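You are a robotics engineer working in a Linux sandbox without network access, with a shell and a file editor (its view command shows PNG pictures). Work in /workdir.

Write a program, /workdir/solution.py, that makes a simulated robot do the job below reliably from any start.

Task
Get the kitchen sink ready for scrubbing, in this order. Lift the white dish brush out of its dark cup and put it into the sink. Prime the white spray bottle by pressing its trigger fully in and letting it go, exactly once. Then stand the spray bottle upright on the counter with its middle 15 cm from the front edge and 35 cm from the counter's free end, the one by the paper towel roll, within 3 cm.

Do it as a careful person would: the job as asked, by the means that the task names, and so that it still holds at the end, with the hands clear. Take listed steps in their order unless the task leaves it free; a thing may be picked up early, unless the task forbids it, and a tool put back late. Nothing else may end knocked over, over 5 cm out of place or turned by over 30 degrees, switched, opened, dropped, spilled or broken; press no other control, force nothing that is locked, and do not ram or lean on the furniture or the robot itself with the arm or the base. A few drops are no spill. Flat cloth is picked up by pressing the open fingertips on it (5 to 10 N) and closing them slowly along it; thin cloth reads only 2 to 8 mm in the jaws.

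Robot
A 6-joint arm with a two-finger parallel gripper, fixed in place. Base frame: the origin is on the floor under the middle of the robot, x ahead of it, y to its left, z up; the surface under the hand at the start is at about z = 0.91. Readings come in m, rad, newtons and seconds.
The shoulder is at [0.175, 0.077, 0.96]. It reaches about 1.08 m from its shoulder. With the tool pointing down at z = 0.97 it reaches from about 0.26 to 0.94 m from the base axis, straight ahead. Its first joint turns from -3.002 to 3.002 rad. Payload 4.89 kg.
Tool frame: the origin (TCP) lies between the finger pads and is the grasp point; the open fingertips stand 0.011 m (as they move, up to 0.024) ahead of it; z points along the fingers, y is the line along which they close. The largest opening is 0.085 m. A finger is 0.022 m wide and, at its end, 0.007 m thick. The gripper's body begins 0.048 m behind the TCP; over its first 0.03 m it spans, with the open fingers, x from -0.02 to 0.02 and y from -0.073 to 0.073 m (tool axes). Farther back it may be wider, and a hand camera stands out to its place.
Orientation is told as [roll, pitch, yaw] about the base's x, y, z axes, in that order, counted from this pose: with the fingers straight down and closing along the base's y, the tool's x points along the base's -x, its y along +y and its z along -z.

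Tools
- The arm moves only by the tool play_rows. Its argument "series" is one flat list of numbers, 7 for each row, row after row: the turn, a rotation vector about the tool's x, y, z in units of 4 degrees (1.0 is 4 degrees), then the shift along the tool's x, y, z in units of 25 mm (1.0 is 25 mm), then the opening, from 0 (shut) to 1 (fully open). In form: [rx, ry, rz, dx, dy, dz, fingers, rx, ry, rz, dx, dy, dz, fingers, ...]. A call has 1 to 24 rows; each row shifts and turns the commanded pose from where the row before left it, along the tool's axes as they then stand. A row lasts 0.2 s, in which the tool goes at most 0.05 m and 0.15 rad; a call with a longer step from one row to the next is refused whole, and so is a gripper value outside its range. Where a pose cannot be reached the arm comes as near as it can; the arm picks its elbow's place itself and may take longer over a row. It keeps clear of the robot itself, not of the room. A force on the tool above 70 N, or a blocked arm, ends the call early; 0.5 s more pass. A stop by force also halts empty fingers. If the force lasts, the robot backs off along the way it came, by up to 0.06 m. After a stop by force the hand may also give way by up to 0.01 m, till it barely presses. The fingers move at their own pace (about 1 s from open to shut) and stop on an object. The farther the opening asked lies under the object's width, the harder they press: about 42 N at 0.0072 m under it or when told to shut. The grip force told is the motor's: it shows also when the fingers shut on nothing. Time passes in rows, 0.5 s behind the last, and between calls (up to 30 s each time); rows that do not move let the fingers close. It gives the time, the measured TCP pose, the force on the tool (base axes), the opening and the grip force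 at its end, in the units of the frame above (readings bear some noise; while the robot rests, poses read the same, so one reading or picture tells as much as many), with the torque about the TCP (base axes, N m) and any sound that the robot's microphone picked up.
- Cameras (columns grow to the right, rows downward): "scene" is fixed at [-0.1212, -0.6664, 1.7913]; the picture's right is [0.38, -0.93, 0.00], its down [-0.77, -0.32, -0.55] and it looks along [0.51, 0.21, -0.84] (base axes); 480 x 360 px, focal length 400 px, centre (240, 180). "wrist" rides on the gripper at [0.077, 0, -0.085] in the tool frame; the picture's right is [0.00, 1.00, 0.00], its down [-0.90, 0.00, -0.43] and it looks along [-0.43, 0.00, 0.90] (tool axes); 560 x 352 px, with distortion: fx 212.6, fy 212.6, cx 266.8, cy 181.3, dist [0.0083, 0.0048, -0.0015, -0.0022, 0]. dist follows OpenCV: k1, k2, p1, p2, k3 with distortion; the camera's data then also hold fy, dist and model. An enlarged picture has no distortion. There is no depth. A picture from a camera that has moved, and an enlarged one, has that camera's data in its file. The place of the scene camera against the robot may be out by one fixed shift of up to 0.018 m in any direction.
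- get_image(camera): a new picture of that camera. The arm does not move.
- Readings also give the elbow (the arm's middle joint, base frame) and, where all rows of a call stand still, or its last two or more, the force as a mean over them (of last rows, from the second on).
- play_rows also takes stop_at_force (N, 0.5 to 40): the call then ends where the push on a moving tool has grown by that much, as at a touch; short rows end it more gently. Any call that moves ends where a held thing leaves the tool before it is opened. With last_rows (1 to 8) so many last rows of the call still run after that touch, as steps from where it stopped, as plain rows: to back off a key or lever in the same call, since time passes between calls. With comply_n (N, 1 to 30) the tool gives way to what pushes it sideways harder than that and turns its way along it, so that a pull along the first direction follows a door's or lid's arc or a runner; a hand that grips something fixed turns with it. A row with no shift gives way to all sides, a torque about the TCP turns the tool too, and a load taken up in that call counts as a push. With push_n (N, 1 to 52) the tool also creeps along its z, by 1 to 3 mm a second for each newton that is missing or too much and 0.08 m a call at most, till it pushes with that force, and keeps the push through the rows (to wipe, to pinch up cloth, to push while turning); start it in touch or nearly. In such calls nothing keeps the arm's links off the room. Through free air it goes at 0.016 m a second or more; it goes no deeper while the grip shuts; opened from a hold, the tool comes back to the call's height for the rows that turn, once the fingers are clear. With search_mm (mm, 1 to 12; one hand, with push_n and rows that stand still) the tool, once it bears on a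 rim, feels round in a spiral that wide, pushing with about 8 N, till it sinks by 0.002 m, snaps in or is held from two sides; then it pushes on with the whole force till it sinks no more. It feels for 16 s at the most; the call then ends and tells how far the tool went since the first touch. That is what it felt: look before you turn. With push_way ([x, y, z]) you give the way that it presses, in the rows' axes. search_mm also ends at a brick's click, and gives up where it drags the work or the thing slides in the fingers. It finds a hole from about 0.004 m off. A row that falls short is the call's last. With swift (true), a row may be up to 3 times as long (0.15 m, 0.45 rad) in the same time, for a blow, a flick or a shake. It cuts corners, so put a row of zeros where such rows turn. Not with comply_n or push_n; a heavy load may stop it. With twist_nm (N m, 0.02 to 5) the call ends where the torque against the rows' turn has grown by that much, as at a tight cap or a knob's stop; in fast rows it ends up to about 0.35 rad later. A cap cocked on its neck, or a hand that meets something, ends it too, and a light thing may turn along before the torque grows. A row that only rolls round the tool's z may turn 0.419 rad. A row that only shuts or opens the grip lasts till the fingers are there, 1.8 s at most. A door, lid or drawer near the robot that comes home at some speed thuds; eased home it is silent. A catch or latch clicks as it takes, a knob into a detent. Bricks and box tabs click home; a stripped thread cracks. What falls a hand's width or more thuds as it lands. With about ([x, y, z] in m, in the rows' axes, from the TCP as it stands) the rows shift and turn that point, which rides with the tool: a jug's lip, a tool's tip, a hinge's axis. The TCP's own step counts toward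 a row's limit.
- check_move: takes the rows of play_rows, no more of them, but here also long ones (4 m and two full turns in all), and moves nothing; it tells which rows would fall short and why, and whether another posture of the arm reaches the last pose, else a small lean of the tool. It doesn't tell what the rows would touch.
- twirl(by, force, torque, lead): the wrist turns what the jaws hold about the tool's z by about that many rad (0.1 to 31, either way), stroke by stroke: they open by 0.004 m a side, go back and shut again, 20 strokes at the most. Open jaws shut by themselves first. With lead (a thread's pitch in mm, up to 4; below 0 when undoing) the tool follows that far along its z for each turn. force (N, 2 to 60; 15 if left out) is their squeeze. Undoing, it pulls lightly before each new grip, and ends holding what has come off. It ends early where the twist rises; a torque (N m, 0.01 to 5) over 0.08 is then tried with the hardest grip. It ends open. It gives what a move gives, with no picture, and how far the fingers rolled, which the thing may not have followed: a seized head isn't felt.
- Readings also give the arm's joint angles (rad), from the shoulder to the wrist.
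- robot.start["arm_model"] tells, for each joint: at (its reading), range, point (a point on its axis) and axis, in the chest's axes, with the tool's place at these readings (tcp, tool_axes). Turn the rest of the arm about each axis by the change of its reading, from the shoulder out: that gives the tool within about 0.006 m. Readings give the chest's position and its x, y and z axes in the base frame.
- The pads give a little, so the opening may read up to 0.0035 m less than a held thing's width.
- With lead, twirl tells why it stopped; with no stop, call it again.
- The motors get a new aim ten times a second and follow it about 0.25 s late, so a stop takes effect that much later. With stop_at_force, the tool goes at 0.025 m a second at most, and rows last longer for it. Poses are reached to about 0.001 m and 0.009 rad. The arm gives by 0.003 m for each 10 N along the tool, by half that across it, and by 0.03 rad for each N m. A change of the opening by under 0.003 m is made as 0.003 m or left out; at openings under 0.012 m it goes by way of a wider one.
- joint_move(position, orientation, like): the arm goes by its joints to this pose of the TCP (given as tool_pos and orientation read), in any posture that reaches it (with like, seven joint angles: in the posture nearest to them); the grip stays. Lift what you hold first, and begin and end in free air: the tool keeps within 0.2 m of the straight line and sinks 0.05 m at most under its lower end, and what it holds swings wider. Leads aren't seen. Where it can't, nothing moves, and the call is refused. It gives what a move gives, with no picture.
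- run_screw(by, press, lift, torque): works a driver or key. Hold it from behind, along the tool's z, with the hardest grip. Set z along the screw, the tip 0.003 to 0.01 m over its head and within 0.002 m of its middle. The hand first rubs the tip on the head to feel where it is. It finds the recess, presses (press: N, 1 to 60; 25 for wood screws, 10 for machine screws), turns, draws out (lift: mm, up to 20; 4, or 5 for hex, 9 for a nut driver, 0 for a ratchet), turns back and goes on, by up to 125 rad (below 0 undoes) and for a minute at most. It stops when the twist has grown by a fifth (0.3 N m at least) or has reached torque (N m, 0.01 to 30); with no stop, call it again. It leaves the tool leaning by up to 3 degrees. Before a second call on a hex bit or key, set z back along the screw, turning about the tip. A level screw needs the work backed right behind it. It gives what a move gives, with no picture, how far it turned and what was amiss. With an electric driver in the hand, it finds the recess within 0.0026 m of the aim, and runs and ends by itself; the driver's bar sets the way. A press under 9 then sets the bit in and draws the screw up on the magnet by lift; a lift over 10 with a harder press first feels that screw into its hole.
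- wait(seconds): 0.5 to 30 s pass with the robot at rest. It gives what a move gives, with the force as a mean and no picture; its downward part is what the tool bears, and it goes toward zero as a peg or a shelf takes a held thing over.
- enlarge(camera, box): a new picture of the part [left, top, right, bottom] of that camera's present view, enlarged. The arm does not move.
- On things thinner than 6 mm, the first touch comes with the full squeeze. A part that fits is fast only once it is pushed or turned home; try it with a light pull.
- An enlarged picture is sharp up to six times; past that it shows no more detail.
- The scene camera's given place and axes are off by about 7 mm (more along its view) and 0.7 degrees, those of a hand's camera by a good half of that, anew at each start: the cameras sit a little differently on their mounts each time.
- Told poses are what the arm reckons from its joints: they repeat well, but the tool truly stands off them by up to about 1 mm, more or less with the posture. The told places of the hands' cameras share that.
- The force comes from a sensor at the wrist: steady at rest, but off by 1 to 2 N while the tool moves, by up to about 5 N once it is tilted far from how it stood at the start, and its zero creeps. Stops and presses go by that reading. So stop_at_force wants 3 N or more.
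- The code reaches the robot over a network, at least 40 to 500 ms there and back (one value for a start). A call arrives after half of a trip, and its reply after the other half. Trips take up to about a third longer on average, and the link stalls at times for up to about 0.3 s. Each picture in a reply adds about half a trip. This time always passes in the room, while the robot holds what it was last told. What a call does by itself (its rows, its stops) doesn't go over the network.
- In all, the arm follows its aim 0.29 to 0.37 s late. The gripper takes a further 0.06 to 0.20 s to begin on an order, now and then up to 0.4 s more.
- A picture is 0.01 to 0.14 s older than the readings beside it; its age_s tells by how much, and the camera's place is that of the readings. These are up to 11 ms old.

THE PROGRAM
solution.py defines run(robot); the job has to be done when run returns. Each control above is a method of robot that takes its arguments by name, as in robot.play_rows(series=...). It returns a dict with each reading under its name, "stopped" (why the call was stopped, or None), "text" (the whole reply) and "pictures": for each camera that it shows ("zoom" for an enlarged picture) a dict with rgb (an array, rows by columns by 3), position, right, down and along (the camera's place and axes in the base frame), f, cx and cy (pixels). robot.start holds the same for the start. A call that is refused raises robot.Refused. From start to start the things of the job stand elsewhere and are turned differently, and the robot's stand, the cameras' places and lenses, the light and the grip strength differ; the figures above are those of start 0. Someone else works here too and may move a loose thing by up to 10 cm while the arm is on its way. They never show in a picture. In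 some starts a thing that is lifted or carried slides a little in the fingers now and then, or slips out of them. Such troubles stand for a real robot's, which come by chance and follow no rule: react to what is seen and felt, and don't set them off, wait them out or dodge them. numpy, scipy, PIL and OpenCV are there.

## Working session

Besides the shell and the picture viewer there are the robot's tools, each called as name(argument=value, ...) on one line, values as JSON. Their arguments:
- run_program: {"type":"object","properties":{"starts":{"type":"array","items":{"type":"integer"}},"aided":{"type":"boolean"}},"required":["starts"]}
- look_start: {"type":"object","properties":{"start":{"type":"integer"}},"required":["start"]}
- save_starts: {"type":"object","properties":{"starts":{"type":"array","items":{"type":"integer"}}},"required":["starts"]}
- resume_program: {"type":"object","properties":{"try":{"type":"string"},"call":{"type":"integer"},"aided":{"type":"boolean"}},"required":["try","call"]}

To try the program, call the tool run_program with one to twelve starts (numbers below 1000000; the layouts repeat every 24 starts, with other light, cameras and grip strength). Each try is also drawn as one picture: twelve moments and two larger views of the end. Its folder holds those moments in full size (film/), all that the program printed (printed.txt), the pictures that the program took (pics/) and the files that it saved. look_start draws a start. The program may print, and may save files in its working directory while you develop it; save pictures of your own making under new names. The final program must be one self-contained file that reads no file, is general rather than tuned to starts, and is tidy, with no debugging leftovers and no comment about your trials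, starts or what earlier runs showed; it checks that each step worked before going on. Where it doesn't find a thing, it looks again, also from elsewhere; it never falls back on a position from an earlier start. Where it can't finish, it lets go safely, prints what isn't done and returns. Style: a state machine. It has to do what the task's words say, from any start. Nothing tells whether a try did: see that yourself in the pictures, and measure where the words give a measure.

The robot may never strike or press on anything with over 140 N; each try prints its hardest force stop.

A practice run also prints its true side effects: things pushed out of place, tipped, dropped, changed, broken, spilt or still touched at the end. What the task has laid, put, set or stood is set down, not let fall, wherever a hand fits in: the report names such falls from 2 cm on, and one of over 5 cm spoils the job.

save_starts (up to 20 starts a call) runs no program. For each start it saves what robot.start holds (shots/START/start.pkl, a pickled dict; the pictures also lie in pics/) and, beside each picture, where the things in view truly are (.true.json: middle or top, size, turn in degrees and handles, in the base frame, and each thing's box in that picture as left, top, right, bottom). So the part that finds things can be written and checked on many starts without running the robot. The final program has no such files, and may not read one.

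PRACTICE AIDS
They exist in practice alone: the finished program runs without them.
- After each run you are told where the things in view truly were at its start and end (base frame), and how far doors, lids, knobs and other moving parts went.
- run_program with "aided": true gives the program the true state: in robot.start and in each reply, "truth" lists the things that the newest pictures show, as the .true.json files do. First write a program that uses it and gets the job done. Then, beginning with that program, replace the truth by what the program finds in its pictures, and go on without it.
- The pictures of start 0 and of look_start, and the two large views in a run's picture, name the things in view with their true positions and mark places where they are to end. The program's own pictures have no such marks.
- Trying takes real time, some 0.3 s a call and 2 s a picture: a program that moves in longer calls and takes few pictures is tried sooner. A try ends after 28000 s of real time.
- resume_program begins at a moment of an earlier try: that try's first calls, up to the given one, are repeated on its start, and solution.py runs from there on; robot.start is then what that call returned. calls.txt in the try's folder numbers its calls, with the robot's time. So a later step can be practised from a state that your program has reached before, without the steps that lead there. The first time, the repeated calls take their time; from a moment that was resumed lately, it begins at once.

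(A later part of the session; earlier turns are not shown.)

```bash
cd /workdir && wc -l src/*.py dev/hooks.py dev/head.py && cat dev/build.sh dev/head.py && cat src/a_geom.py src/b_arm.py
```

```text
  102 src/a_geom.py
  186 src/b_arm.py
  194 src/c_see.py
  229 src/d_things.py
   95 src/e_hand.py
   45 src/f_grasp.py
  399 src/g_job.py
   52 dev/hooks.py
    6 dev/head.py
 1308 total
cd /workdir; cat dev/head.py src/[a-y]_*.py dev/hooks.py > dev/core.py; cp dev/core.py solution.py; python3 -c "import sys;sys.path.insert(0,'dev');import core"
import numpy as np, cv2, time, pickle
from scipy.spatial.transform import Rotation, Slerp
from scipy.spatial.distance import cdist
from scipy import optimize, ndimage
import itertools
import enum, collections, contextlib
# ---------------------------------------------------------------- geometry

X, Y, UP = np.eye(3)
TOOL_DOWN = np.diag([-1.0, 1.0, -1.0])      # tool axes at orientation [0, 0, 0]
CAMERA_AT = np.array([0.077, 0.0, -0.085])  # hand camera, in the tool frame
CAMERA_ALONG = np.array([-0.43, 0.0, 0.903])
MAX_WIDTH = 0.085


def unit(v):
    v = np.asarray(v, float)
    return v / np.maximum(np.linalg.norm(v, axis=-1, keepdims=True), 1e-12)


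def heading(angle):
    return np.stack([np.cos(angle), np.sin(angle), 0.0 * angle], -1)


def turn(axis, angle):
    return Rotation.from_rotvec(unit(axis) * angle).as_matrix()


def axes(z, x):
    """Right-handed axes with the given z, and x as near to the given x as can be."""
    z = unit(z)
    x = unit(x - z * np.sum(x * z, -1, keepdims=True))
    return np.stack([x, np.cross(z, x), z], -1)


class Pose:
    """A place and three axes."""

    def __init__(self, p, R):
        self.p, self.R = np.asarray(p, float), np.asarray(R, float)

    def __matmul__(self, other):
        return Pose(self.p + self.R @ other.p, self.R @ other.R)

    def inverse(self):
        return Pose(-self.R.T @ self.p, self.R.T)

    def world(self, points):
        return np.asarray(points, float) @ self.R.T + self.p

    def local(self, points):
        return (np.asarray(points, float) - self.p) @ self.R

    def shifted(self, shift):
        return Pose(self.p + shift, self.R)

    def backed(self, distance):
        return self.shifted(-distance * self.R[:, 2])

    def rotation_to(self, other):
        return Rotation.from_matrix(self.R.T @ other.R).as_rotvec()

    def gap(self, other):
        return np.linalg.norm(other.p - self.p), np.linalg.norm(self.rotation_to(other))


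def straight(*poses):
    """A way: places and axes at short steps along straight moves through the poses."""
    places, frames = [], []
    for a, b in zip(poses, poses[1:] or poses):
        distance, angle = a.gap(b)
        t = np.linspace(0, 1, int(max(distance / 0.015, angle / 0.06)) + 2)[:, None]
        places.append(a.p + t * (b.p - a.p))
        frames.append(a.R @ Rotation.from_rotvec(t * a.rotation_to(b)).as_matrix())
    return np.vstack(places), np.vstack(frames)


def stacked(poses):
    return np.array([pose.p for pose in poses]), np.array([pose.R for pose in poses])


def paced(way, step):
    """Poses along a way, at most a step apart, with half steps at both ends."""
    places, turns = way[0], Rotation.from_matrix(way[1])
    lengths = np.maximum(np.linalg.norm(np.diff(places, axis=0), axis=1),
                         0.3 * (turns[:-1].inv() * turns[1:]).magnitude())
    at = np.r_[0, np.cumsum(lengths + 1e-9)]
    count = int(np.ceil(at[-1] / step))
    marks = np.minimum((np.arange(count + 1) + 0.5) / count, 1) * at[-1]
    return [Pose([np.interp(mark, at, column) for column in places.T], R)
            for mark, R in zip(marks, Slerp(at, turns)(marks).as_matrix())]


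def viewpoint(eye, target, camera_side):
    """The tool pose whose camera looks from eye at target, mounted toward camera_side."""
    R = axes(target - eye, camera_side) @ axes(CAMERA_ALONG, X).T
    return Pose(eye - R @ CAMERA_AT, R)


def ball_row(a, b, radius, count):
    """Balls (x, y, z, radius) in a row from a to b."""
    return np.c_[np.linspace(a, b, count), np.full(count, radius)]


def placed(pose, balls):
    return np.c_[pose.world(balls[:, :3]), balls[:, 3]]


# ---------------------------------------------------------------- the arm and the room

def hand_balls(width):
    """The gripper, its camera and the last link as balls in the tool frame."""
    balls = [(0, 0, -0.07, 0.024), (0, 0, -0.10, 0.04), (0, 0, -0.135, 0.042),
             (0, 0, -0.17, 0.042), (0, 0, -0.205, 0.044), (0, 0, -0.242, 0.046),
             (0, 0, -0.27, 0.042), (0.086, 0, -0.103, 0.028), (0.055, 0, -0.125, 0.022)]
    tip = 0.013 - 0.15 * width
    for side in (-1, 1):
        balls += [(0, side * (width / 2 + 0.004), tip, 0.011),
                  (0, side * (width / 2 + 0.008), tip - 0.02, 0.012),
                  (0, side * (width / 2 + 0.014), -0.04, 0.018),
                  (0, side * (0.036 + 0.2 * width), -0.065, 0.022)]
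    return np.array(balls)


class Arm:
    """Closed-form kinematics of the arm in its elbow-up posture."""

    def __init__(self, start):
        model = start["arm_model"]
        point = np.array(model["point"]) + start["chest position"]
        lateral, wrist_axis = unit(model["axis"][1]), unit(model["axis"][5])
        self.foot = point[0]
        self.shoulder_out = (point[1] - point[0]) @ lateral
        self.forearm_out = (point[4] - point[0]) @ lateral
        self.wrist_out = (point[5] - point[0]) @ lateral
        self.upper = np.linalg.norm(np.cross(point[3] - point[1], lateral))
        self.fore = np.linalg.norm(np.cross(point[4] - point[3], lateral))
        self.link = abs((point[6] - point[5]) @ wrist_axis)
        self.hand = np.linalg.norm(np.cross(
            np.add(model["tcp"], start["chest position"]) - point[5], wrist_axis))
        self.limits = np.array(model["range"])[[0, 1, 3, 4, 5, 6]]
        self.limits[:2, 0] = -2.02, -1.3  # keep off the robot's mast,
        self.limits[2] = 0.15, 2.8   # the stretched and the folded elbow
        self.limits[4] = 0.25, 2.8   # and the straight wrist

    def solve(self, p, R):
        """Joint angles and link balls for an array of tool poses."""
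        x, z = R[:, :, 0], R[:, :, 2]
        wrist = p - self.hand * z - self.foot
        reach = np.hypot(wrist[:, 0], wrist[:, 1])
        q1 = np.arctan2(wrist[:, 1], wrist[:, 0]) - np.arcsin(np.minimum(self.wrist_out / reach, 1))
        ahead = heading(q1)
        lateral = np.cross(UP, ahead)
        q5 = np.arccos(np.clip((z * lateral).sum(1), -1, 1))
        link = unit(np.cross(z, lateral))
        knee = wrist - self.link * link
        r, h = (knee * ahead).sum(1), knee[:, 2]
        q3 = np.arccos(np.clip((r * r + h * h - self.upper ** 2 - self.fore ** 2)
                               / (2 * self.upper * self.fore), -1, 1))
        q2 = np.arctan2(r, h) - np.arctan2(self.fore * np.sin(q3), self.upper + self.fore * np.cos(q3))
        q4 = q2 + q3 + np.pi / 2 - np.arctan2((link * ahead).sum(1), link[:, 2])
        q4 = (q4 - self.limits[3].mean() + np.pi) % (2 * np.pi) + self.limits[3].mean() - np.pi
        q6 = np.arctan2((x * np.cross(link, z)).sum(1), -(x * link).sum(1))
        elbow = self.upper * (ahead * np.sin(q2)[:, None] + UP * np.cos(q2)[:, None])
        fore_start = elbow + lateral * self.forearm_out
        fore_end = knee + lateral * (self.forearm_out - self.wrist_out)
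        balls = [(knee + link * t, 0.044) for t in (-0.025, 0.015, 0.055)]
        balls += [(fore_end + lateral * t, 0.044) for t in (-0.025, 0.02, 0.07)]
        balls += [(fore_start + t * (fore_end - fore_start), 0.046) for t in np.arange(1, 9) / 9]
        balls += [(fore_start, 0.062), (elbow + lateral * self.shoulder_out, 0.07)]
        centres = np.stack([c for c, _ in balls], 1) + self.foot
        return np.c_[q1, q2, q3, q4, q5, q6], centres, np.array([radius for _, radius in balls])

    def forward(self, q):
        """The tool's places and axes for an array of joint angles."""
        ahead = heading(q[:, 0])
        lateral = np.cross(UP, ahead)
        _, q2, q3, q4, q5, q6 = q.T[..., None]
        upper, fore, link = (ahead * np.sin(a) + UP * np.cos(a)
                             for a in (q2, q2 + q3, q2 + q3 - q4 + np.pi / 2))
        z = lateral * np.cos(q5) + np.cross(lateral, link) * np.sin(q5)
        x = np.cross(link, z) * np.sin(q6) - link * np.cos(q6)
        return (self.foot + self.upper * upper + self.fore * fore + self.link * link
                + self.wrist_out * lateral + self.hand * z), axes(z, x)

    def by_joints(self, *stops):
        """The way of the tool as the joints go evenly through these sets of angles."""
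        return self.forward(np.vstack([np.linspace(a, b, int(np.abs(b - a).max() / 0.03) + 2)
                                       for a, b in zip(stops, stops[1:])]))

    def angles(self, pose):
        return self.solve(pose.p[None], pose.R[None])[0][0]

    def balls(self, pose, width):
        """The whole arm and hand as balls in the base frame."""
        _, centres, radii = self.solve(pose.p[None], pose.R[None])
        return np.vstack([np.c_[centres[0], radii], placed(pose, hand_balls(width))])

    def slack(self, q):
        """How far the joints are from an end, or from folding the hand onto the forearm."""
        ends = np.minimum(q - self.limits[:, 0], self.limits[:, 1] - q).min(1)
        return np.minimum(ends, q[:, 3] - 0.8 * q[:, 4] + 1.65)


# The kitchen's frame: the origin is the counter's corner between front edge and free end;
# x points to the wall, y out over the free end, z up. Boxes are (low corner, high corner).
COUNTER_HEIGHT = 0.91
RIM = np.array([[0.038, -1.022], [0.570, -0.428]])
BOWL = np.array([[0.080, -0.980], [0.480, -0.470]])
SINK_FLOOR = -0.168
FURNITURE = np.array([
    [[0.00, -0.47, -0.9], [0.70, 0.00, 0.0]],         # counter: free end,
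    [[0.00, -1.00, -0.9], [0.08, -0.40, 0.002]],      # front of the sink,
    [[0.48, -1.00, -0.9], [0.70, -0.40, 0.002]],      # behind it,
    [[0.00, -1.60, -0.9], [0.70, -0.98, 0.002]],      # beyond it
    [[0.00, -1.00, -0.9], [0.70, -0.40, SINK_FLOOR]],
    [[0.60, -1.60, -0.9], [0.90, 0.60, 1.5]],         # wall
    [[-2.0, 0.34, -0.9], [0.90, 1.00, 1.5]],          # beyond the free end
    [[0.425, -1.30, 0.265], [0.70, 0.00, 0.40]],      # spice shelf
    [[0.36, -1.60, 0.55], [0.70, 0.00, 1.5]],         # wall cabinet
    [[0.275, -0.745, 0.13], [0.55, -0.705, 0.195]],   # spout
    [[0.40, -0.745, 0.06], [0.55, -0.705, 0.195]],
    [[0.48, -0.83, 0.0], [0.58, -0.62, 0.15]],        # tap
    [[0.03, -1.60, 0.0], [0.60, -1.02, 0.30]],        # dish rack
    [[0.29, -0.19, 0.0], [0.60, -0.03, 0.29]],        # paper towel stand
    [[0.355, -0.12, 0.0], [0.38, -0.095, 0.335]],
])
CLUTTER = np.array([[[0.02, -0.46, -0.5], [0.60, 0.0, 0.275]]])      # wherever loose things may stand
MAST_HEAD = np.array([[[-0.20, -0.275, 1.52], [0.06, -0.255, 1.65]]])  # the robot's own, base frame


def box_distance(points, boxes):
    out = np.maximum(boxes[:, 0] - points[..., None, :], points[..., None, :] - boxes[:, 1])
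    return (np.linalg.norm(np.maximum(out, 0), axis=-1) + np.minimum(out.max(-1), 0)).min(-1, initial=9.0)


class Space:
    """Tells how clear of boxes in the kitchen and of loose things the arm, hand and load stay."""

    def __init__(self, arm, kitchen, boxes, things, tool):
        self.arm, self.kitchen, self.boxes, self.tool = arm, kitchen, boxes, tool
        self.things = np.vstack([[[0, 0, -9, 0]], *things])

    def clearance(self, p, R):
        """The clearance and the joint angles at each pose; a joint near its end counts as tight."""
        q, centres, radii = self.arm.solve(p, R)
        centres = np.hstack([centres, p[:, None] + np.einsum("nij,kj->nki", R, self.tool[:, :3])])
        radii = np.r_[radii, self.tool[:, 3]]
        to_things = cdist(centres.reshape(-1, 3), self.things[:, :3]) - self.things[:, 3]
        distance = np.minimum.reduce([box_distance(self.kitchen.local(centres), self.boxes),
                                      box_distance(centres, MAST_HEAD) + 0.03,  # the robot guards this itself
                                      to_things.min(1).reshape(len(p), -1)])
        return np.minimum((distance - radii).min(1), 0.2 * self.arm.slack(q)), q

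    def along(self, way):
        clear, q = self.clearance(*way)
        clear[1:][np.abs(np.diff(q, axis=0)).max(1) > 0.35] = -1.0  # a joint would have to jump
        return clear

    def least(self, *poses):
        return self.along(straight(*poses)).min()


def routes(spaces, start, goal, rng, margin=0.03):
    """Yields ways from start to goal that are clear in all the spaces, short ones first."""
    arm = spaces[0].arm
    ends = np.array([start.p, goal.p])
    at_ends = [np.array([space.least(start), space.least(goal)]) for space in spaces]

    def is_clear(way):  # near its ends, a way may be as tight as they are
        allowed = 0.25 * cdist(way[0], ends) - 0.004
        return all((space.along(way) >= np.minimum(margin, (tight + allowed).min(1))).all()
                   for space, tight in zip(spaces, at_ends))

    if is_clear(straight(start, goal)):
        yield straight(start, goal)
    first, last = arm.angles(start), arm.angles(goal)
    vias = first + rng.uniform(0, 1, (1500, 1)) * (last - first)
    vias += rng.normal(size=vias.shape) * rng.uniform(0, 0.6, (len(vias), 1))
    vias = vias[arm.slack(vias) > 0.15]
    for space in spaces:
        vias = vias[space.clearance(*arm.forward(vias))[0] > margin]
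    length = (np.linalg.norm(vias - first, axis=1) + np.linalg.norm(vias - last, axis=1)
              + 5 * cdist(arm.forward(vias)[0], ends).sum(1))
    from_start, to_goal = [], []
    for via in vias[np.argsort(length)[:250]]:
        out, back = is_clear(arm.by_joints(first, via)), is_clear(arm.by_joints(via, last))
        if out and back:
            yield arm.by_joints(first, via, last)
        elif out or back:
            (from_start if out else to_goal).append(via)
    for a, b in itertools.product(from_start[:12], to_goal[:12]):
        if is_clear(arm.by_joints(a, b)):
            yield arm.by_joints(first, a, b, last)
```

```bash
cd /workdir && cat src/c_see.py
```

```text
# ---------------------------------------------------------------- pictures

class Camera:
    """Where a camera is and how it draws."""

    def __init__(self, picture):
        self.pose = Pose(picture["position"],
                         np.column_stack([picture[k] for k in ("right", "down", "along")]))
        self.focal = np.array([picture["f"], picture.get("fy", picture["f"])], float)
        self.centre = np.array([picture["cx"], picture["cy"]], float)
        self.dist = np.array(picture.get("dist", np.zeros(5)), float)
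        self.size = np.array(picture["rgb"].shape[1::-1])

    def project(self, points):
        local = self.pose.local(points)
        flat = np.clip(local[..., :2] / np.maximum(local[..., 2:], 1e-4), -4, 4)
        x, y = flat[..., 0], flat[..., 1]
        k1, k2, p1, p2, k3 = self.dist
        r2 = np.minimum(x * x + y * y, 4)
        gain = 1 + r2 * (k1 + r2 * (k2 + r2 * k3))
        bent = np.stack([x * gain + 2 * p1 * x * y + p2 * (r2 + 2 * x * x),
                         y * gain + 2 * p2 * x * y + p1 * (r2 + 2 * y * y)], -1)
        return bent * self.focal + self.centre

    def ray(self, pixel):
        flat = cv2.undistortPoints(((pixel - self.centre) / self.focal).reshape(1, 1, 2),
                                   np.eye(3), self.dist).ravel()
        return unit(self.pose.R @ np.r_[flat, 1])

    def outline(self, centre, radius):
        """Pixels round a ball, or None if it isn't in front of the camera."""
        way = centre - self.pose.p
        distance = np.linalg.norm(way)
        if distance < 1.2 * radius or way @ self.pose.R[:, 2] < 0.5 * radius:
            return None
        across = axes(way, self.pose.R[:, 0] + 0.01 * self.pose.R[:, 1])
        spread = radius / np.sqrt(1 - (radius / distance) ** 2)
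        return self.project(centre + spread * ring(12) @ across.T)

    def window(self, centre, radius):
        """The picture's box (low and high corner) that shows a ball, or None."""
        outline = self.outline(centre, radius)
        if outline is None:
            return None
        low = np.maximum(outline.min(0), 0).astype(int)
        high = np.minimum(outline.max(0), self.size).astype(int)
        return (low, high) if (high - low).min() >= 8 else None

    def at_height(self, ray, z):
        """Where a ray comes down to a height, or None."""
        reach = (z - self.pose.p[2]) / ray[2] if abs(ray[2]) > 0.1 else -1
        return self.pose.p + reach * ray if reach > 0 else None


class View(Camera):
    """A picture, with its colour masks and the part of it that the robot leaves open."""

    def __init__(self, picture, robot_balls):
        super().__init__(picture)
        rgb = cv2.GaussianBlur(picture["rgb"].astype(np.float32), (0, 0), 0.8) + 4
        self.light = np.log(rgb.mean(2))
        hidden = np.zeros(self.light.shape, np.uint8)
        for ball in robot_balls:
            outline = self.outline(ball[:3], ball[3] + 0.003)
            if outline is not None:
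                cv2.fillConvexPoly(hidden, cv2.convexHull(outline.astype(np.int32)), 1)
        self.open = 1 - hidden
        red, blue = tints(rgb)
        soft_red, soft_blue = tints(cv2.GaussianBlur(rgb, (0, 0), 0.9))
        self.masks = {
            "orange": (red > 0.58) & (blue < -0.33) & (rgb[..., 0] > 45),
            "purple": ((soft_red > 0.03) & (soft_blue > 0.11) & (soft_red < soft_blue + 0.2)
                       & (rgb[..., 2] > 16)),
            "green": (red < -0.48) & (blue < -0.5) & (rgb[..., 1] > 35),
            "black": (rgb.mean(2) < 26) & (hidden == 0)}

    def sample(self, points):
        """Log brightness at a grid of points in space, and whether each is in sight."""
        pixels = self.project(points).astype(np.float32)
        light = cv2.remap(self.light, pixels, None, cv2.INTER_LINEAR, borderMode=cv2.BORDER_REPLICATE)
        return light, cv2.remap(self.open, pixels, None, cv2.INTER_NEAREST) > 0

    def blobs(self, colour, count=4):
        """The largest patches of a colour, as rays through their middles."""
        joined = cv2.morphologyEx(self.masks[colour].astype(np.uint8), cv2.MORPH_CLOSE, np.ones((3, 3)))
        _, _, stats, middles = cv2.connectedComponentsWithStats(joined)
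        areas = stats[1:, cv2.CC_STAT_AREA]
        return [self.ray(middles[i + 1]) for i in np.argsort(-areas)[:count] if areas[i] >= 10]


def tints(rgb):
    """Log red and log blue against green, less the cast of the picture's pale parts."""
    tint = np.log(rgb[..., ::2] / rgb[..., 1:2])
    pale = (rgb[..., 1] >= np.percentile(rgb[..., 1], 70)) & (np.abs(tint).max(2) < 0.3)
    cast = np.median(tint[pale], axis=0) if pale.any() else 0.0
    return np.moveaxis(tint - cast, 2, 0)


def ring(count):
    return heading(np.arange(count) * 2 * np.pi / count)


def crossing(view_a, ray_a, view_b, ray_b):
    """The point where two rays come nearest, and how far they miss each other."""
    reach = np.linalg.lstsq(np.c_[ray_a, -ray_b], view_b.pose.p - view_a.pose.p, rcond=None)[0]
    a, b = view_a.pose.p + reach[0] * ray_a, view_b.pose.p + reach[1] * ray_b
    return (a + b) / 2, np.linalg.norm(a - b) if reach.min() > 0.03 else np.inf


def improve(score, pose, steps, tries=300):
    """Shift and turn a pose to raise its score; steps are x, y, z and turns about them, 0 to hold."""
    steps = np.asarray(steps, float)
    free = np.flatnonzero(steps)

    def moved(x):
        change = np.zeros(6)
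        change[free] = x * steps[free]
        return Pose(pose.p + change[:3], Rotation.from_rotvec(change[3:]).as_matrix() @ pose.R)

    simplex = np.vstack([np.zeros(len(free)), np.eye(len(free))])
    found = optimize.minimize(lambda x: -score(moved(x)), simplex[0], method="Nelder-Mead",
                              options=dict(initial_simplex=simplex, maxfev=tries, xatol=0.02, fatol=2e-3))
    return moved(found.x), -found.fun


# ---------------------------------------------------------------- finding the counter

def edge(a, b, bright_side):
    """Points along a line on the counter, each with the direction to its brighter side."""
    count = int(np.linalg.norm(np.subtract(b, a)) / 0.01)
    return np.c_[np.linspace(a, b, count), np.zeros(count), np.tile([*bright_side, 0], (count, 1))]


EDGES = {
    "front": edge((0, -0.01), (0, -0.75), (1, 0)),
    "end": edge((0.01, 0), (0.40, 0), (0, -1)),
    "rim": np.vstack([
        edge((RIM[0, 0] + 0.03, RIM[1, 1]), (RIM[1, 0] - 0.03, RIM[1, 1]), (0, 1)),
        edge((RIM[0, 0] + 0.03, RIM[0, 1]), (RIM[1, 0] - 0.03, RIM[0, 1]), (0, -1)),
        edge((RIM[0, 0], RIM[0, 1] + 0.03), (RIM[0, 0], RIM[1, 1] - 0.03), (-1, 0))])}
ALL_EDGES = np.vstack(list(EDGES.values()))


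def edge_contrast(view, kitchen, edges, spread):
    """For each edge point, from -1 to 1: is the counter's side the brighter? 0 where unseen."""
    sides = np.stack([edges[:, :3] + spread * edges[:, 3:], edges[:, :3] - spread * edges[:, 3:]])
    light, seen = view.sample(kitchen.world(sides))
    return np.tanh((light[0] - light[1]) / 0.3) * seen.all(0)


def refine_kitchen(views, kitchen):
    middle = Pose([0.15, -0.4, 0], np.eye(3))
    pose = kitchen @ middle
    for spreads in ((0.008, 0.016, 0.024), (0.003, 0.006, 0.009), (0.002, 0.004)):
        def score(trial):
            return sum(edge_contrast(view, trial @ middle.inverse(), ALL_EDGES, spread).mean()
                       for view in views for spread in spreads)
        pose, _ = improve(score, pose, np.array([1, 1, 0, 0, 0, 2.5]) * spreads[0])
    return pose @ middle.inverse()


def edges_seen(views, kitchen):
    """For each edge, the length of it that the best of the views confirms."""
    return {name: max((edge_contrast(view, kitchen, edges, 0.007) > 0.4).sum() for view in views) * 0.01
            for name, edges in EDGES.items()}


def find_kitchen(views):
    """Search every place and turn of the counter's edges and the sink's rim, seen from above."""
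    cell, span, half = 0.01, 190, 70
    ticks = np.arange(-span, span + 1) * cell
    plane = np.dstack([*np.meshgrid(ticks, ticks), np.full((len(ticks),) * 2, COUNTER_HEIGHT)])
    slopes = np.zeros((*plane.shape[:2], 2), np.float32)
    for view in views:
        light, seen = view.sample(plane)
        slope = np.dstack([cv2.Sobel(light, cv2.CV_32F, *d, scale=0.25) for d in ((1, 0), (0, 1))])
        slope /= np.hypot(np.linalg.norm(slope, axis=2, keepdims=True), 0.3)
        slopes += slope * cv2.erode(seen.astype(np.uint8), np.ones((3, 3)))[..., None]
    slopes = cv2.GaussianBlur(slopes, (0, 0), 0.8)
    middle = np.array([0.2, -0.5, 0])
    spots = plane[half:-half, half:-half]
    found = []
    for angle in np.radians(np.arange(0, 360, 2)):
        R = turn(UP, angle)
        template = np.zeros((2 * half + 1, 2 * half + 1, 2), np.float32)
        cells = np.rint((ALL_EDGES[:, :3] - middle) @ R.T / cell).astype(int) + half
        np.add.at(template, (cells[:, 1], cells[:, 0]), (ALL_EDGES[:, 3:] @ R.T)[:, :2])
        match = cv2.matchTemplate(slopes, template, cv2.TM_CCORR)
        match[spots @ R[:, 0] < middle[0] + 0.15] = -1  # the robot stands in front of the counter
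        best = np.unravel_index(match.argmax(), match.shape)
        found.append((match[best], Pose(spots[best] - R @ middle, R)))
    return refine_kitchen(views, max(found, key=lambda f: f[0])[1])
```

```bash
cd /workdir && cat src/d_things.py
```

```text
# ---------------------------------------------------------------- finding the things

WHITE, TINTED, EITHER = 1, 2, 3  # the colours of a thing's parts


def lathe(*levels):
    """A convex part from level ellipses, each given as (z, radius along x, radius along y)."""
    return np.vstack([ring(16) * (a, b, 0) + UP * z for z, a, b in levels])


def slab(half_width, *corners):
    """A convex part from its side outline, given as (x, z) corners."""
    return np.array([(x, side * half_width, z) for x, z in corners for side in (-1, 1)])


# The bottle's frame: origin in the middle of its base, x toward the nozzle, z up.
BOTTLE_PARTS = [
    (lathe((0.0, 0.056, 0.032), (0.08, 0.056, 0.032)), EITHER),  # the label has some orange
    (lathe((0.085, 0.052, 0.028), (0.115, 0.044, 0.025), (0.17, 0.018, 0.017)), WHITE),
    (lathe((0.17, 0.014, 0.014), (0.203, 0.014, 0.014)), WHITE),
    (lathe((0.203, 0.0168, 0.0168), (0.223, 0.0168, 0.0168)), TINTED),  # collar
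    (lathe((0.223, 0.011, 0.011), (0.237, 0.011, 0.011)), TINTED),
    (slab(0.013, (-0.02, 0.263), (-0.032, 0.256), (-0.04, 0.228), (-0.035, 0.224), (-0.014, 0.236)), WHITE),
    (slab(0.013, (-0.024, 0.263), (0.012, 0.267), (0.012, 0.237), (-0.018, 0.236)), WHITE),
    (slab(0.013, (0.012, 0.267), (0.044, 0.268), (0.044, 0.248), (0.012, 0.237)), WHITE),
    (slab(0.008, (0.044, 0.249), (0.044, 0.265), (0.058, 0.265), (0.058, 0.249)), TINTED),  # nozzle
    (slab(0.008, (0.031, 0.242), (0.039, 0.245), (0.0465, 0.216), (0.039, 0.215)), TINTED),  # trigger
    (slab(0.008, (0.039, 0.215), (0.0465, 0.216), (0.045, 0.198), (0.038, 0.198)), TINTED)]
BOTTLE_HEAD = np.array([0.02, 0.0, 0.23])
BOTTLE = np.vstack([*(ball_row((x, 0, 0.03), (x, 0, 0.10), 0.031, 3) for x in (-0.025, 0, 0.025)),
                    ball_row((-0.028, 0, 0.24), (0.046, 0, 0.256), 0.02, 5),
                    [(0, 0, 0.135, 0.034), (0, 0, 0.16, 0.022), (0, 0, 0.19, 0.018), (0, 0, 0.215, 0.02),
                     (0.042, 0, 0.225, 0.014), (0.042, 0, 0.205, 0.012)]])
TRIGGER_OUT, TRIGGER_IN = 0.063, 0.050  # the span from the trigger to the back of the neck

# The brush's frame: origin in the middle of its head, x out of the bristles, the handle toward -z.
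FACING_X = np.array([[0.0, 0, 1], [0, 1, 0], [-1, 0, 0]])
BRUSH_PARTS = [(lathe((0.0, 0.028, 0.028), (0.0185, 0.027, 0.027)) @ FACING_X.T, TINTED),
               (lathe((-0.011, 0.034, 0.034), (0.0, 0.034, 0.034)) @ FACING_X.T, WHITE)]
HANDLE_WAY = unit([-0.228, 0.0, -0.974])
HANDLE_RADIUS = 0.0085
WHITE_END, BRUSH_END = 0.103, 0.212


def on_handle(distance):
    """The point on the handle's axis at this distance from where it leaves the head."""
    return np.array([-0.007, 0.0, -0.025]) + np.multiply.outer(distance, HANDLE_WAY)


BRUSH = np.vstack([np.c_[(ring(8) * 0.024 - 0.005 * UP) @ FACING_X.T, np.full(8, 0.011)],
                   np.c_[(ring(6) * 0.017 + 0.008 * UP) @ FACING_X.T, np.full(6, 0.013)],
                   ball_row(on_handle(0.01), on_handle(BRUSH_END - 0.008), 0.01, 12)])

CUP_HEIGHT, SOAP_CAP = 0.10, 0.238
CUP = ball_row((0, 0, 0.025), (0, 0, 0.075), 0.042, 3)
SOAP = np.vstack([ball_row((0, 0, 0.04), (0, 0, 0.15), 0.047, 4),
                  ball_row((0, 0, 0.20), (0, 0, SOAP_CAP), 0.025, 2)])


class Silhouette:
    """Scores a thing's pose by how its tinted parts cover their colour in the views."""

    def __init__(self, views, parts, colour, centre, radius):
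        self.points = np.vstack([points for points, _ in parts])
        self.splits = np.cumsum([len(points) for points, _ in parts])[:-1]
        self.middles = np.array([points.mean(0) for points, _ in parts])
        self.kinds = [kind for _, kind in parts]
        self.crops = []
        for view in views:
            window = view.window(centre, radius)
            if window is not None:
                low, high = window
                stride = int((high - low).max() // 220) + 1
                part = np.s_[low[1]:high[1]:stride, low[0]:high[0]:stride]
                seen = view.masks[colour][part]
                shade = view.masks["black"][part] & ~seen & (colour == "purple")  # its shaded side
                self.crops.append((view, low, stride, seen, shade, view.open[part] > 0))

    def scores(self, pose):
        """For each view, the share of pixels on which the model and the picture agree."""
        points, middles = pose.world(self.points), pose.world(self.middles)
        scores = []
        for view, low, stride, seen, shade, in_sight in self.crops:
            corners = np.split(((view.project(points) - low) * (16 / stride)).astype(np.int32), self.splits)
            drawn = np.zeros(seen.shape, np.uint8)
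            for i in np.argsort(-np.linalg.norm(middles - view.pose.p, axis=1)):
                cv2.fillConvexPoly(drawn, cv2.convexHull(corners[i]), self.kinds[i], cv2.LINE_8, 4)
            tinted = drawn == TINTED
            agreed = np.count_nonzero(tinted & seen)
            agreed += min(0.8 * np.count_nonzero(tinted & shade), 3 * agreed)
            present = tinted & in_sight | seen & (drawn != EITHER) | shade & (drawn == WHITE)
            scores.append(agreed / (np.count_nonzero(present) + 5))
        return np.array(scores or [0.0])

    def score(self, pose):
        return self.scores(pose).mean()


def fit_bottle(views, guess, height_step=0.003):
    """Refine the pose of the upright bottle; returns it with its score."""
    match = Silhouette(views, BOTTLE_PARTS, "orange", guess.world(BOTTLE_HEAD), 0.075)
    pose, score = guess, 0.0
    for scale in (2.0, 0.7):
        pose, score = improve(match.score, pose, np.array([0.003, 0.003, height_step, 0, 0, 0.08]) * scale)
    return pose, score


def over_counter(kitchen, point, margin=0.03):
    x, y, _ = kitchen.local(point)
    return -margin < x < 0.6 and RIM[0, 1] < y < margin


def find_bottle(views, kitchen):
    """The upright bottle, by its orange collar, trigger and nozzle; returns pose and score."""
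    guesses = []
    for view in views:
        for ray in view.blobs("orange"):
            spot = view.at_height(ray, COUNTER_HEIGHT + BOTTLE_HEAD[2])
            if spot is None or not over_counter(kitchen, spot):
                continue
            match = Silhouette(views, BOTTLE_PARTS, "orange", spot, 0.085)
            for angle in np.arange(12) * np.pi / 6:
                for ahead in (0.0, 0.02, 0.045):
                    R = turn(UP, angle)
                    pose = Pose(spot - R @ (ahead, 0, BOTTLE_HEAD[2]), R)
                    guesses.append((match.score(pose), pose))
    guesses.sort(key=lambda g: -g[0])
    return max((fit_bottle(views, pose) for _, pose in guesses[:4]), key=lambda f: f[1], default=(None, 0.0))


def handle_score(views, brush):
    """Is there a pale bar with two edges where the handle should be, and a dark grip beyond it?"""
    white = brush.world(on_handle(np.linspace(0.02, WHITE_END - 0.006, 12)))
    black = brush.world(on_handle(np.linspace(WHITE_END + 0.006, BRUSH_END - 0.01, 12)))
    line = np.vstack([white, black])
    offsets = np.array([-1.6, -0.5, 0, 0.5, 1.6])[:, None, None] * HANDLE_RADIUS
    total = 0.0
    for view in views:
        rays, to_head = unit(line - view.pose.p), brush.p - view.pose.p
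        light, seen = view.sample(line + offsets * unit(np.cross(brush.R @ HANDLE_WAY, rays)))
        beside_head = np.linalg.norm(np.cross(rays, to_head), axis=1) > 0.03
        dark = np.clip((np.log(70) - light[1:4].mean(0)) / 0.6, 0, 1)
        steps = np.tanh(np.stack([light[1] - light[0], light[3] - light[4]]) / 0.3)
        pale_bar = (1 - dark) * (0.3 + 0.7 * np.abs(steps).mean(0))
        dark_bar = dark * (0.5 - 0.5 * np.minimum(steps, 0).mean(0))
        total += np.where(seen[2] & beside_head, np.r_[pale_bar[:12], dark_bar[12:]], 0.3).mean()
    return total / len(views)


def in_bowl(kitchen, point, margin=0.0):
    flat = kitchen.local(point)[:2]
    return bool(((flat > BOWL[0] + margin) & (flat < BOWL[1] - margin)).all())


def ground(kitchen, point):
    """The height of the top that lies under a point."""
    return COUNTER_HEIGHT + SINK_FLOOR * in_bowl(kitchen, point)


def unrest(brush, kitchen):
    """How far the brush is from resting on its head or on its tail."""
    head, tail = (p[2] - ground(kitchen, p) for p in (brush.p, brush.world(on_handle(BRUSH_END))))
    return max(0, min(head - 0.05, tail - 0.04)) + max(0, -min(head, tail))


def fit_brush(views, guess, kitchen):
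    """Refine the brush's pose by its bristles and its handle; returns it with its score."""
    match = Silhouette(views, BRUSH_PARTS, "purple", guess.p, 0.06)
    pose, score = guess, 0.0
    for scale in (1.0, 0.3):
        pose, score = improve(lambda b: match.score(b) + handle_score(views, b) - 5 * unrest(b, kitchen),
                              pose, np.array([0.004, 0.004, 0.004, 0.05, 0.05, 0.05]) * scale)
    return pose, score


def brush_at(views, spot, kitchen):
    """The best pose of a brush whose bristles are near this spot, with its score."""
    match = Silhouette(views, BRUSH_PARTS, "purple", spot, 0.06)
    faces = [heading(a) * np.cos(b) + UP * np.sin(b)
             for a in np.arange(8) * np.pi / 4 for b in (-1.2, -0.5, 0, 0.5, 1.2)]
    guesses = [Pose(spot - 0.012 * face, axes(face, UP) @ FACING_X.T) for face in faces]
    found = []
    for guess in sorted(guesses, key=match.score)[-6:]:
        head, _ = improve(match.score, guess, [0.005, 0.005, 0.005, 0.2, 0.2, 0.2], tries=200)
        rolled = [Pose(head.p, turn(head.R[:, 0], a) @ head.R) for a in np.radians(np.arange(0, 360, 3))]
        best = max(rolled, key=lambda b: handle_score(views, b) - 5 * unrest(b, kitchen))
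        found.append(fit_brush(views, best, kitchen))
    return max(found, key=lambda f: f[1])


def lying_brush(yaw, roll):
    """The brush with head and tail both on the level z = 0, its head over the origin."""
    way = heading(yaw)
    R = turn(way, roll) @ axes(way, UP) @ axes(HANDLE_WAY, X).T
    head, tail = np.vstack([points for points, _ in BRUSH_PARTS]), on_handle(BRUSH_END)
    for _ in range(3):
        excess = tail @ R[2] - HANDLE_RADIUS - (head @ R[2]).min()
        R = turn(np.cross(UP, way), excess / np.linalg.norm(tail)) @ R
    return Pose(-UP * (head @ R[2]).min(), R)


LYING_BRUSHES = [lying_brush(yaw, roll)
                 for yaw, roll in itertools.product(np.radians(np.arange(0, 360, 15)), repeat=2)]


def brush_near(views, guess, kitchen):
    """The best pose of a brush that lies about where it is guessed, but may have rolled."""
    way = guess.R @ HANDLE_WAY
    yaw, spot = np.arctan2(way[1], way[0]), np.r_[guess.p[:2], ground(kitchen, guess.p)]
    aside = np.cross(UP, heading(yaw))
    guesses = [lying_brush(yaw + swing, roll).shifted(spot + shift * aside)
               for swing in np.arange(-4, 5) * 0.06 for roll in np.arange(6) * np.pi / 3
               for shift in np.arange(-6, 7) * 0.008]
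    guesses.sort(key=lambda g: -handle_score(views, g))
    return max((fit_brush(views, g, kitchen) for g in guesses[:8]), key=lambda f: f[1])


def crossings(views, colour, kitchen):
    """Spots over the counter where rays to this colour meet, the best first."""
    spots = []
    for a, b in itertools.combinations(views, 2):
        for ray_a, ray_b in itertools.product(a.blobs(colour), b.blobs(colour)):
            spot, miss = crossing(a, ray_a, b, ray_b)
            if (miss < 0.04 and ray_a @ ray_b < 0.99 and over_counter(kitchen, spot)
                    and SINK_FLOOR - 0.03 < spot[2] - COUNTER_HEIGHT < 0.3):
                spots.append((miss, spot))
    return [spot for _, spot in sorted(spots, key=lambda s: s[0])]
```

```bash
cd /workdir && cat src/e_hand.py src/f_grasp.py
```

```text
# ---------------------------------------------------------------- driving the robot

FAST, CAREFUL, SLOW, CREEP = 0.04, 0.02, 0.005, 0.002  # metres a row
MAX_ROWS = 24
TOUCH = 5.0  # newtons


class Trouble(Exception):
    """A step didn't work out."""


class Hand:
    """The robot's arm, gripper and cameras, with the latest readings."""

    def __init__(self, robot):
        self.robot, self.arm = robot, Arm(robot.start)
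        self.read(robot.start)
        self.opening = min(self.width, MAX_WIDTH)
        self.camera = Camera(robot.start["pictures"]["wrist"])
        self.mount = self.pose.inverse() @ self.camera.pose

    def read(self, reply):
        turned = Rotation.from_euler("xyz", reply["orientation"]).as_matrix()
        self.pose = Pose(reply["tool_pos"], turned @ TOOL_DOWN)
        self.width, self.force = reply["width"], np.array(reply["contact_force"])
        self.stopped = reply.get("stopped")

    def series(self, poses, openings):
        rows = [np.r_[a.rotation_to(b) / np.radians(4), a.local(b.p) / 0.025, opening / MAX_WIDTH]
                for a, b, opening in zip([self.pose, *poses], poses, openings)]
        return np.concatenate(rows).tolist()

    def play(self, poses, openings, **options):
        reply = self.robot.play_rows(series=self.series(poses, openings), **options)
        self.read(reply)
        self.opening = openings[-1]
        if "out of reach" in reply["text"]:
            raise Trouble("the arm fell short")

    def can_follow(self, way):
        picks = np.linspace(0, len(way[0]) - 1, MAX_ROWS + 1).astype(int)[1:]
        poses = [Pose(way[0][i], way[1][i]) for i in picks]
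        try:
            reply = self.robot.check_move(series=self.series(poses, [self.opening] * len(poses)))
        except self.robot.Refused:
            return False
        if "fall short" in reply["text"]: log("CHECK", reply["text"][:90], self.arm.angles(poses[-1]))
        return "fall short" not in reply["text"]

    def follow(self, way, step, **options):
        """Go along a way; tells whether the end was reached without a stop."""
        poses = paced(way, step)
        for first in range(0, len(poses), MAX_ROWS):
            part = poses[first:first + MAX_ROWS]
            self.play(part, [self.opening] * len(part), **options)
            if self.stopped:
                return False
        return True

    def go(self, way, step, **options):
        """Go along a way on which nothing should stop the hand."""
        if not self.follow(way, step, **options):
            raise Trouble(self.stopped)

    def move(self, goal, step, **options):
        self.go(straight(self.pose, goal), step, **options)

    def lower(self, depth, step):
        """Go down till something bears the hand or its load; tells whether it did."""
        return not self.follow(straight(self.pose, self.pose.shifted(-depth * UP)), step,
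                               stop_at_force=TOUCH)

    def grip(self, *openings):
        """Take the fingers through these openings, where the hand stands."""
        self.play([self.pose] * len(openings), openings)

    def holds(self):
        return self.opening == 0 and self.width > 0.008

    def as_view(self, picture):
        return View(picture, self.arm.balls(self.pose, self.width))

    def view(self, camera="wrist"):
        return self.as_view(self.robot.get_image(camera=camera)["pictures"][camera])

    def close_view(self, centre, radius):
        """The hand camera's picture, enlarged on a ball if that is in sight."""
        self.camera.pose = self.pose @ self.mount
        window = self.camera.window(centre, radius)
        if window is None:
            return self.view()
        reply = self.robot.enlarge(camera="wrist", box=np.concatenate(window).tolist())
        return self.as_view(reply["pictures"]["zoom"])


# ---------------------------------------------------------------- ways to take and put things

def cup_under(brush):
    """The cup's pose if the brush stands in it, else None."""
    way = brush.R @ HANDLE_WAY
    if way[2] > -0.7 or brush.p[2] < COUNTER_HEIGHT + CUP_HEIGHT:
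        return None
    neck = brush.world(on_handle(0.0))
    inside = neck + way * (COUNTER_HEIGHT + 0.065 - neck[2]) / way[2]
    return Pose(inside - 0.065 * UP, np.eye(3))


def brush_grasps(brush, kitchen):
    """Tool poses in the brush's frame: on the head where that is raised, else on the handle."""
    floor = ground(kitchen, brush.p)
    if brush.p[2] > floor + 0.08:
        for lean, side, flip in itertools.product(np.radians(np.arange(45, 110, 10)), (-1, 1), (-1, 1)):
            z = side * np.sin(lean) * Y - np.cos(lean) * UP
            yield Pose([0.004, 0, 0], axes(z, flip * UP)).backed(0.006)
        return
    way = brush.R @ HANDLE_WAY
    for distance, lean, tilt, flip in itertools.product((0.045, 0.07), (0, -0.4, 0.4), (0, -0.3, 0.3), (-1, 1)):
        spot = brush.world(on_handle(distance))
        spot[2] = max(spot[2], floor + 0.026)
        z = -UP + lean * way + tilt * np.cross(way, UP)
        yield brush.inverse() @ Pose(spot, axes(z, flip * way))


def trigger_grasps():
    """Tool poses in the bottle's frame, with one finger before the trigger and one behind the neck.

    They are low enough to pass under the head, with the camera below, where it sees the trigger.
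    """
    for side in (1, -1):
        for tilt, height in ((0.45, 0.196), (0.6, 0.194), (0.78, 0.191)):
            z = side * np.cos(tilt) * Y - np.sin(tilt) * UP
            yield Pose([0.015, 0, height], axes(z, -UP)).backed(0.003)


def bottle_grasps():
    """Tool poses in the bottle's frame that take its head from above, by the flat sides."""
    for flip, lean in itertools.product((1, -1), (0, 0.25, -0.25)):
        yield Pose([0, 0, 0.254], axes(np.sin(lean) * X - np.cos(lean) * UP, flip * X))
```

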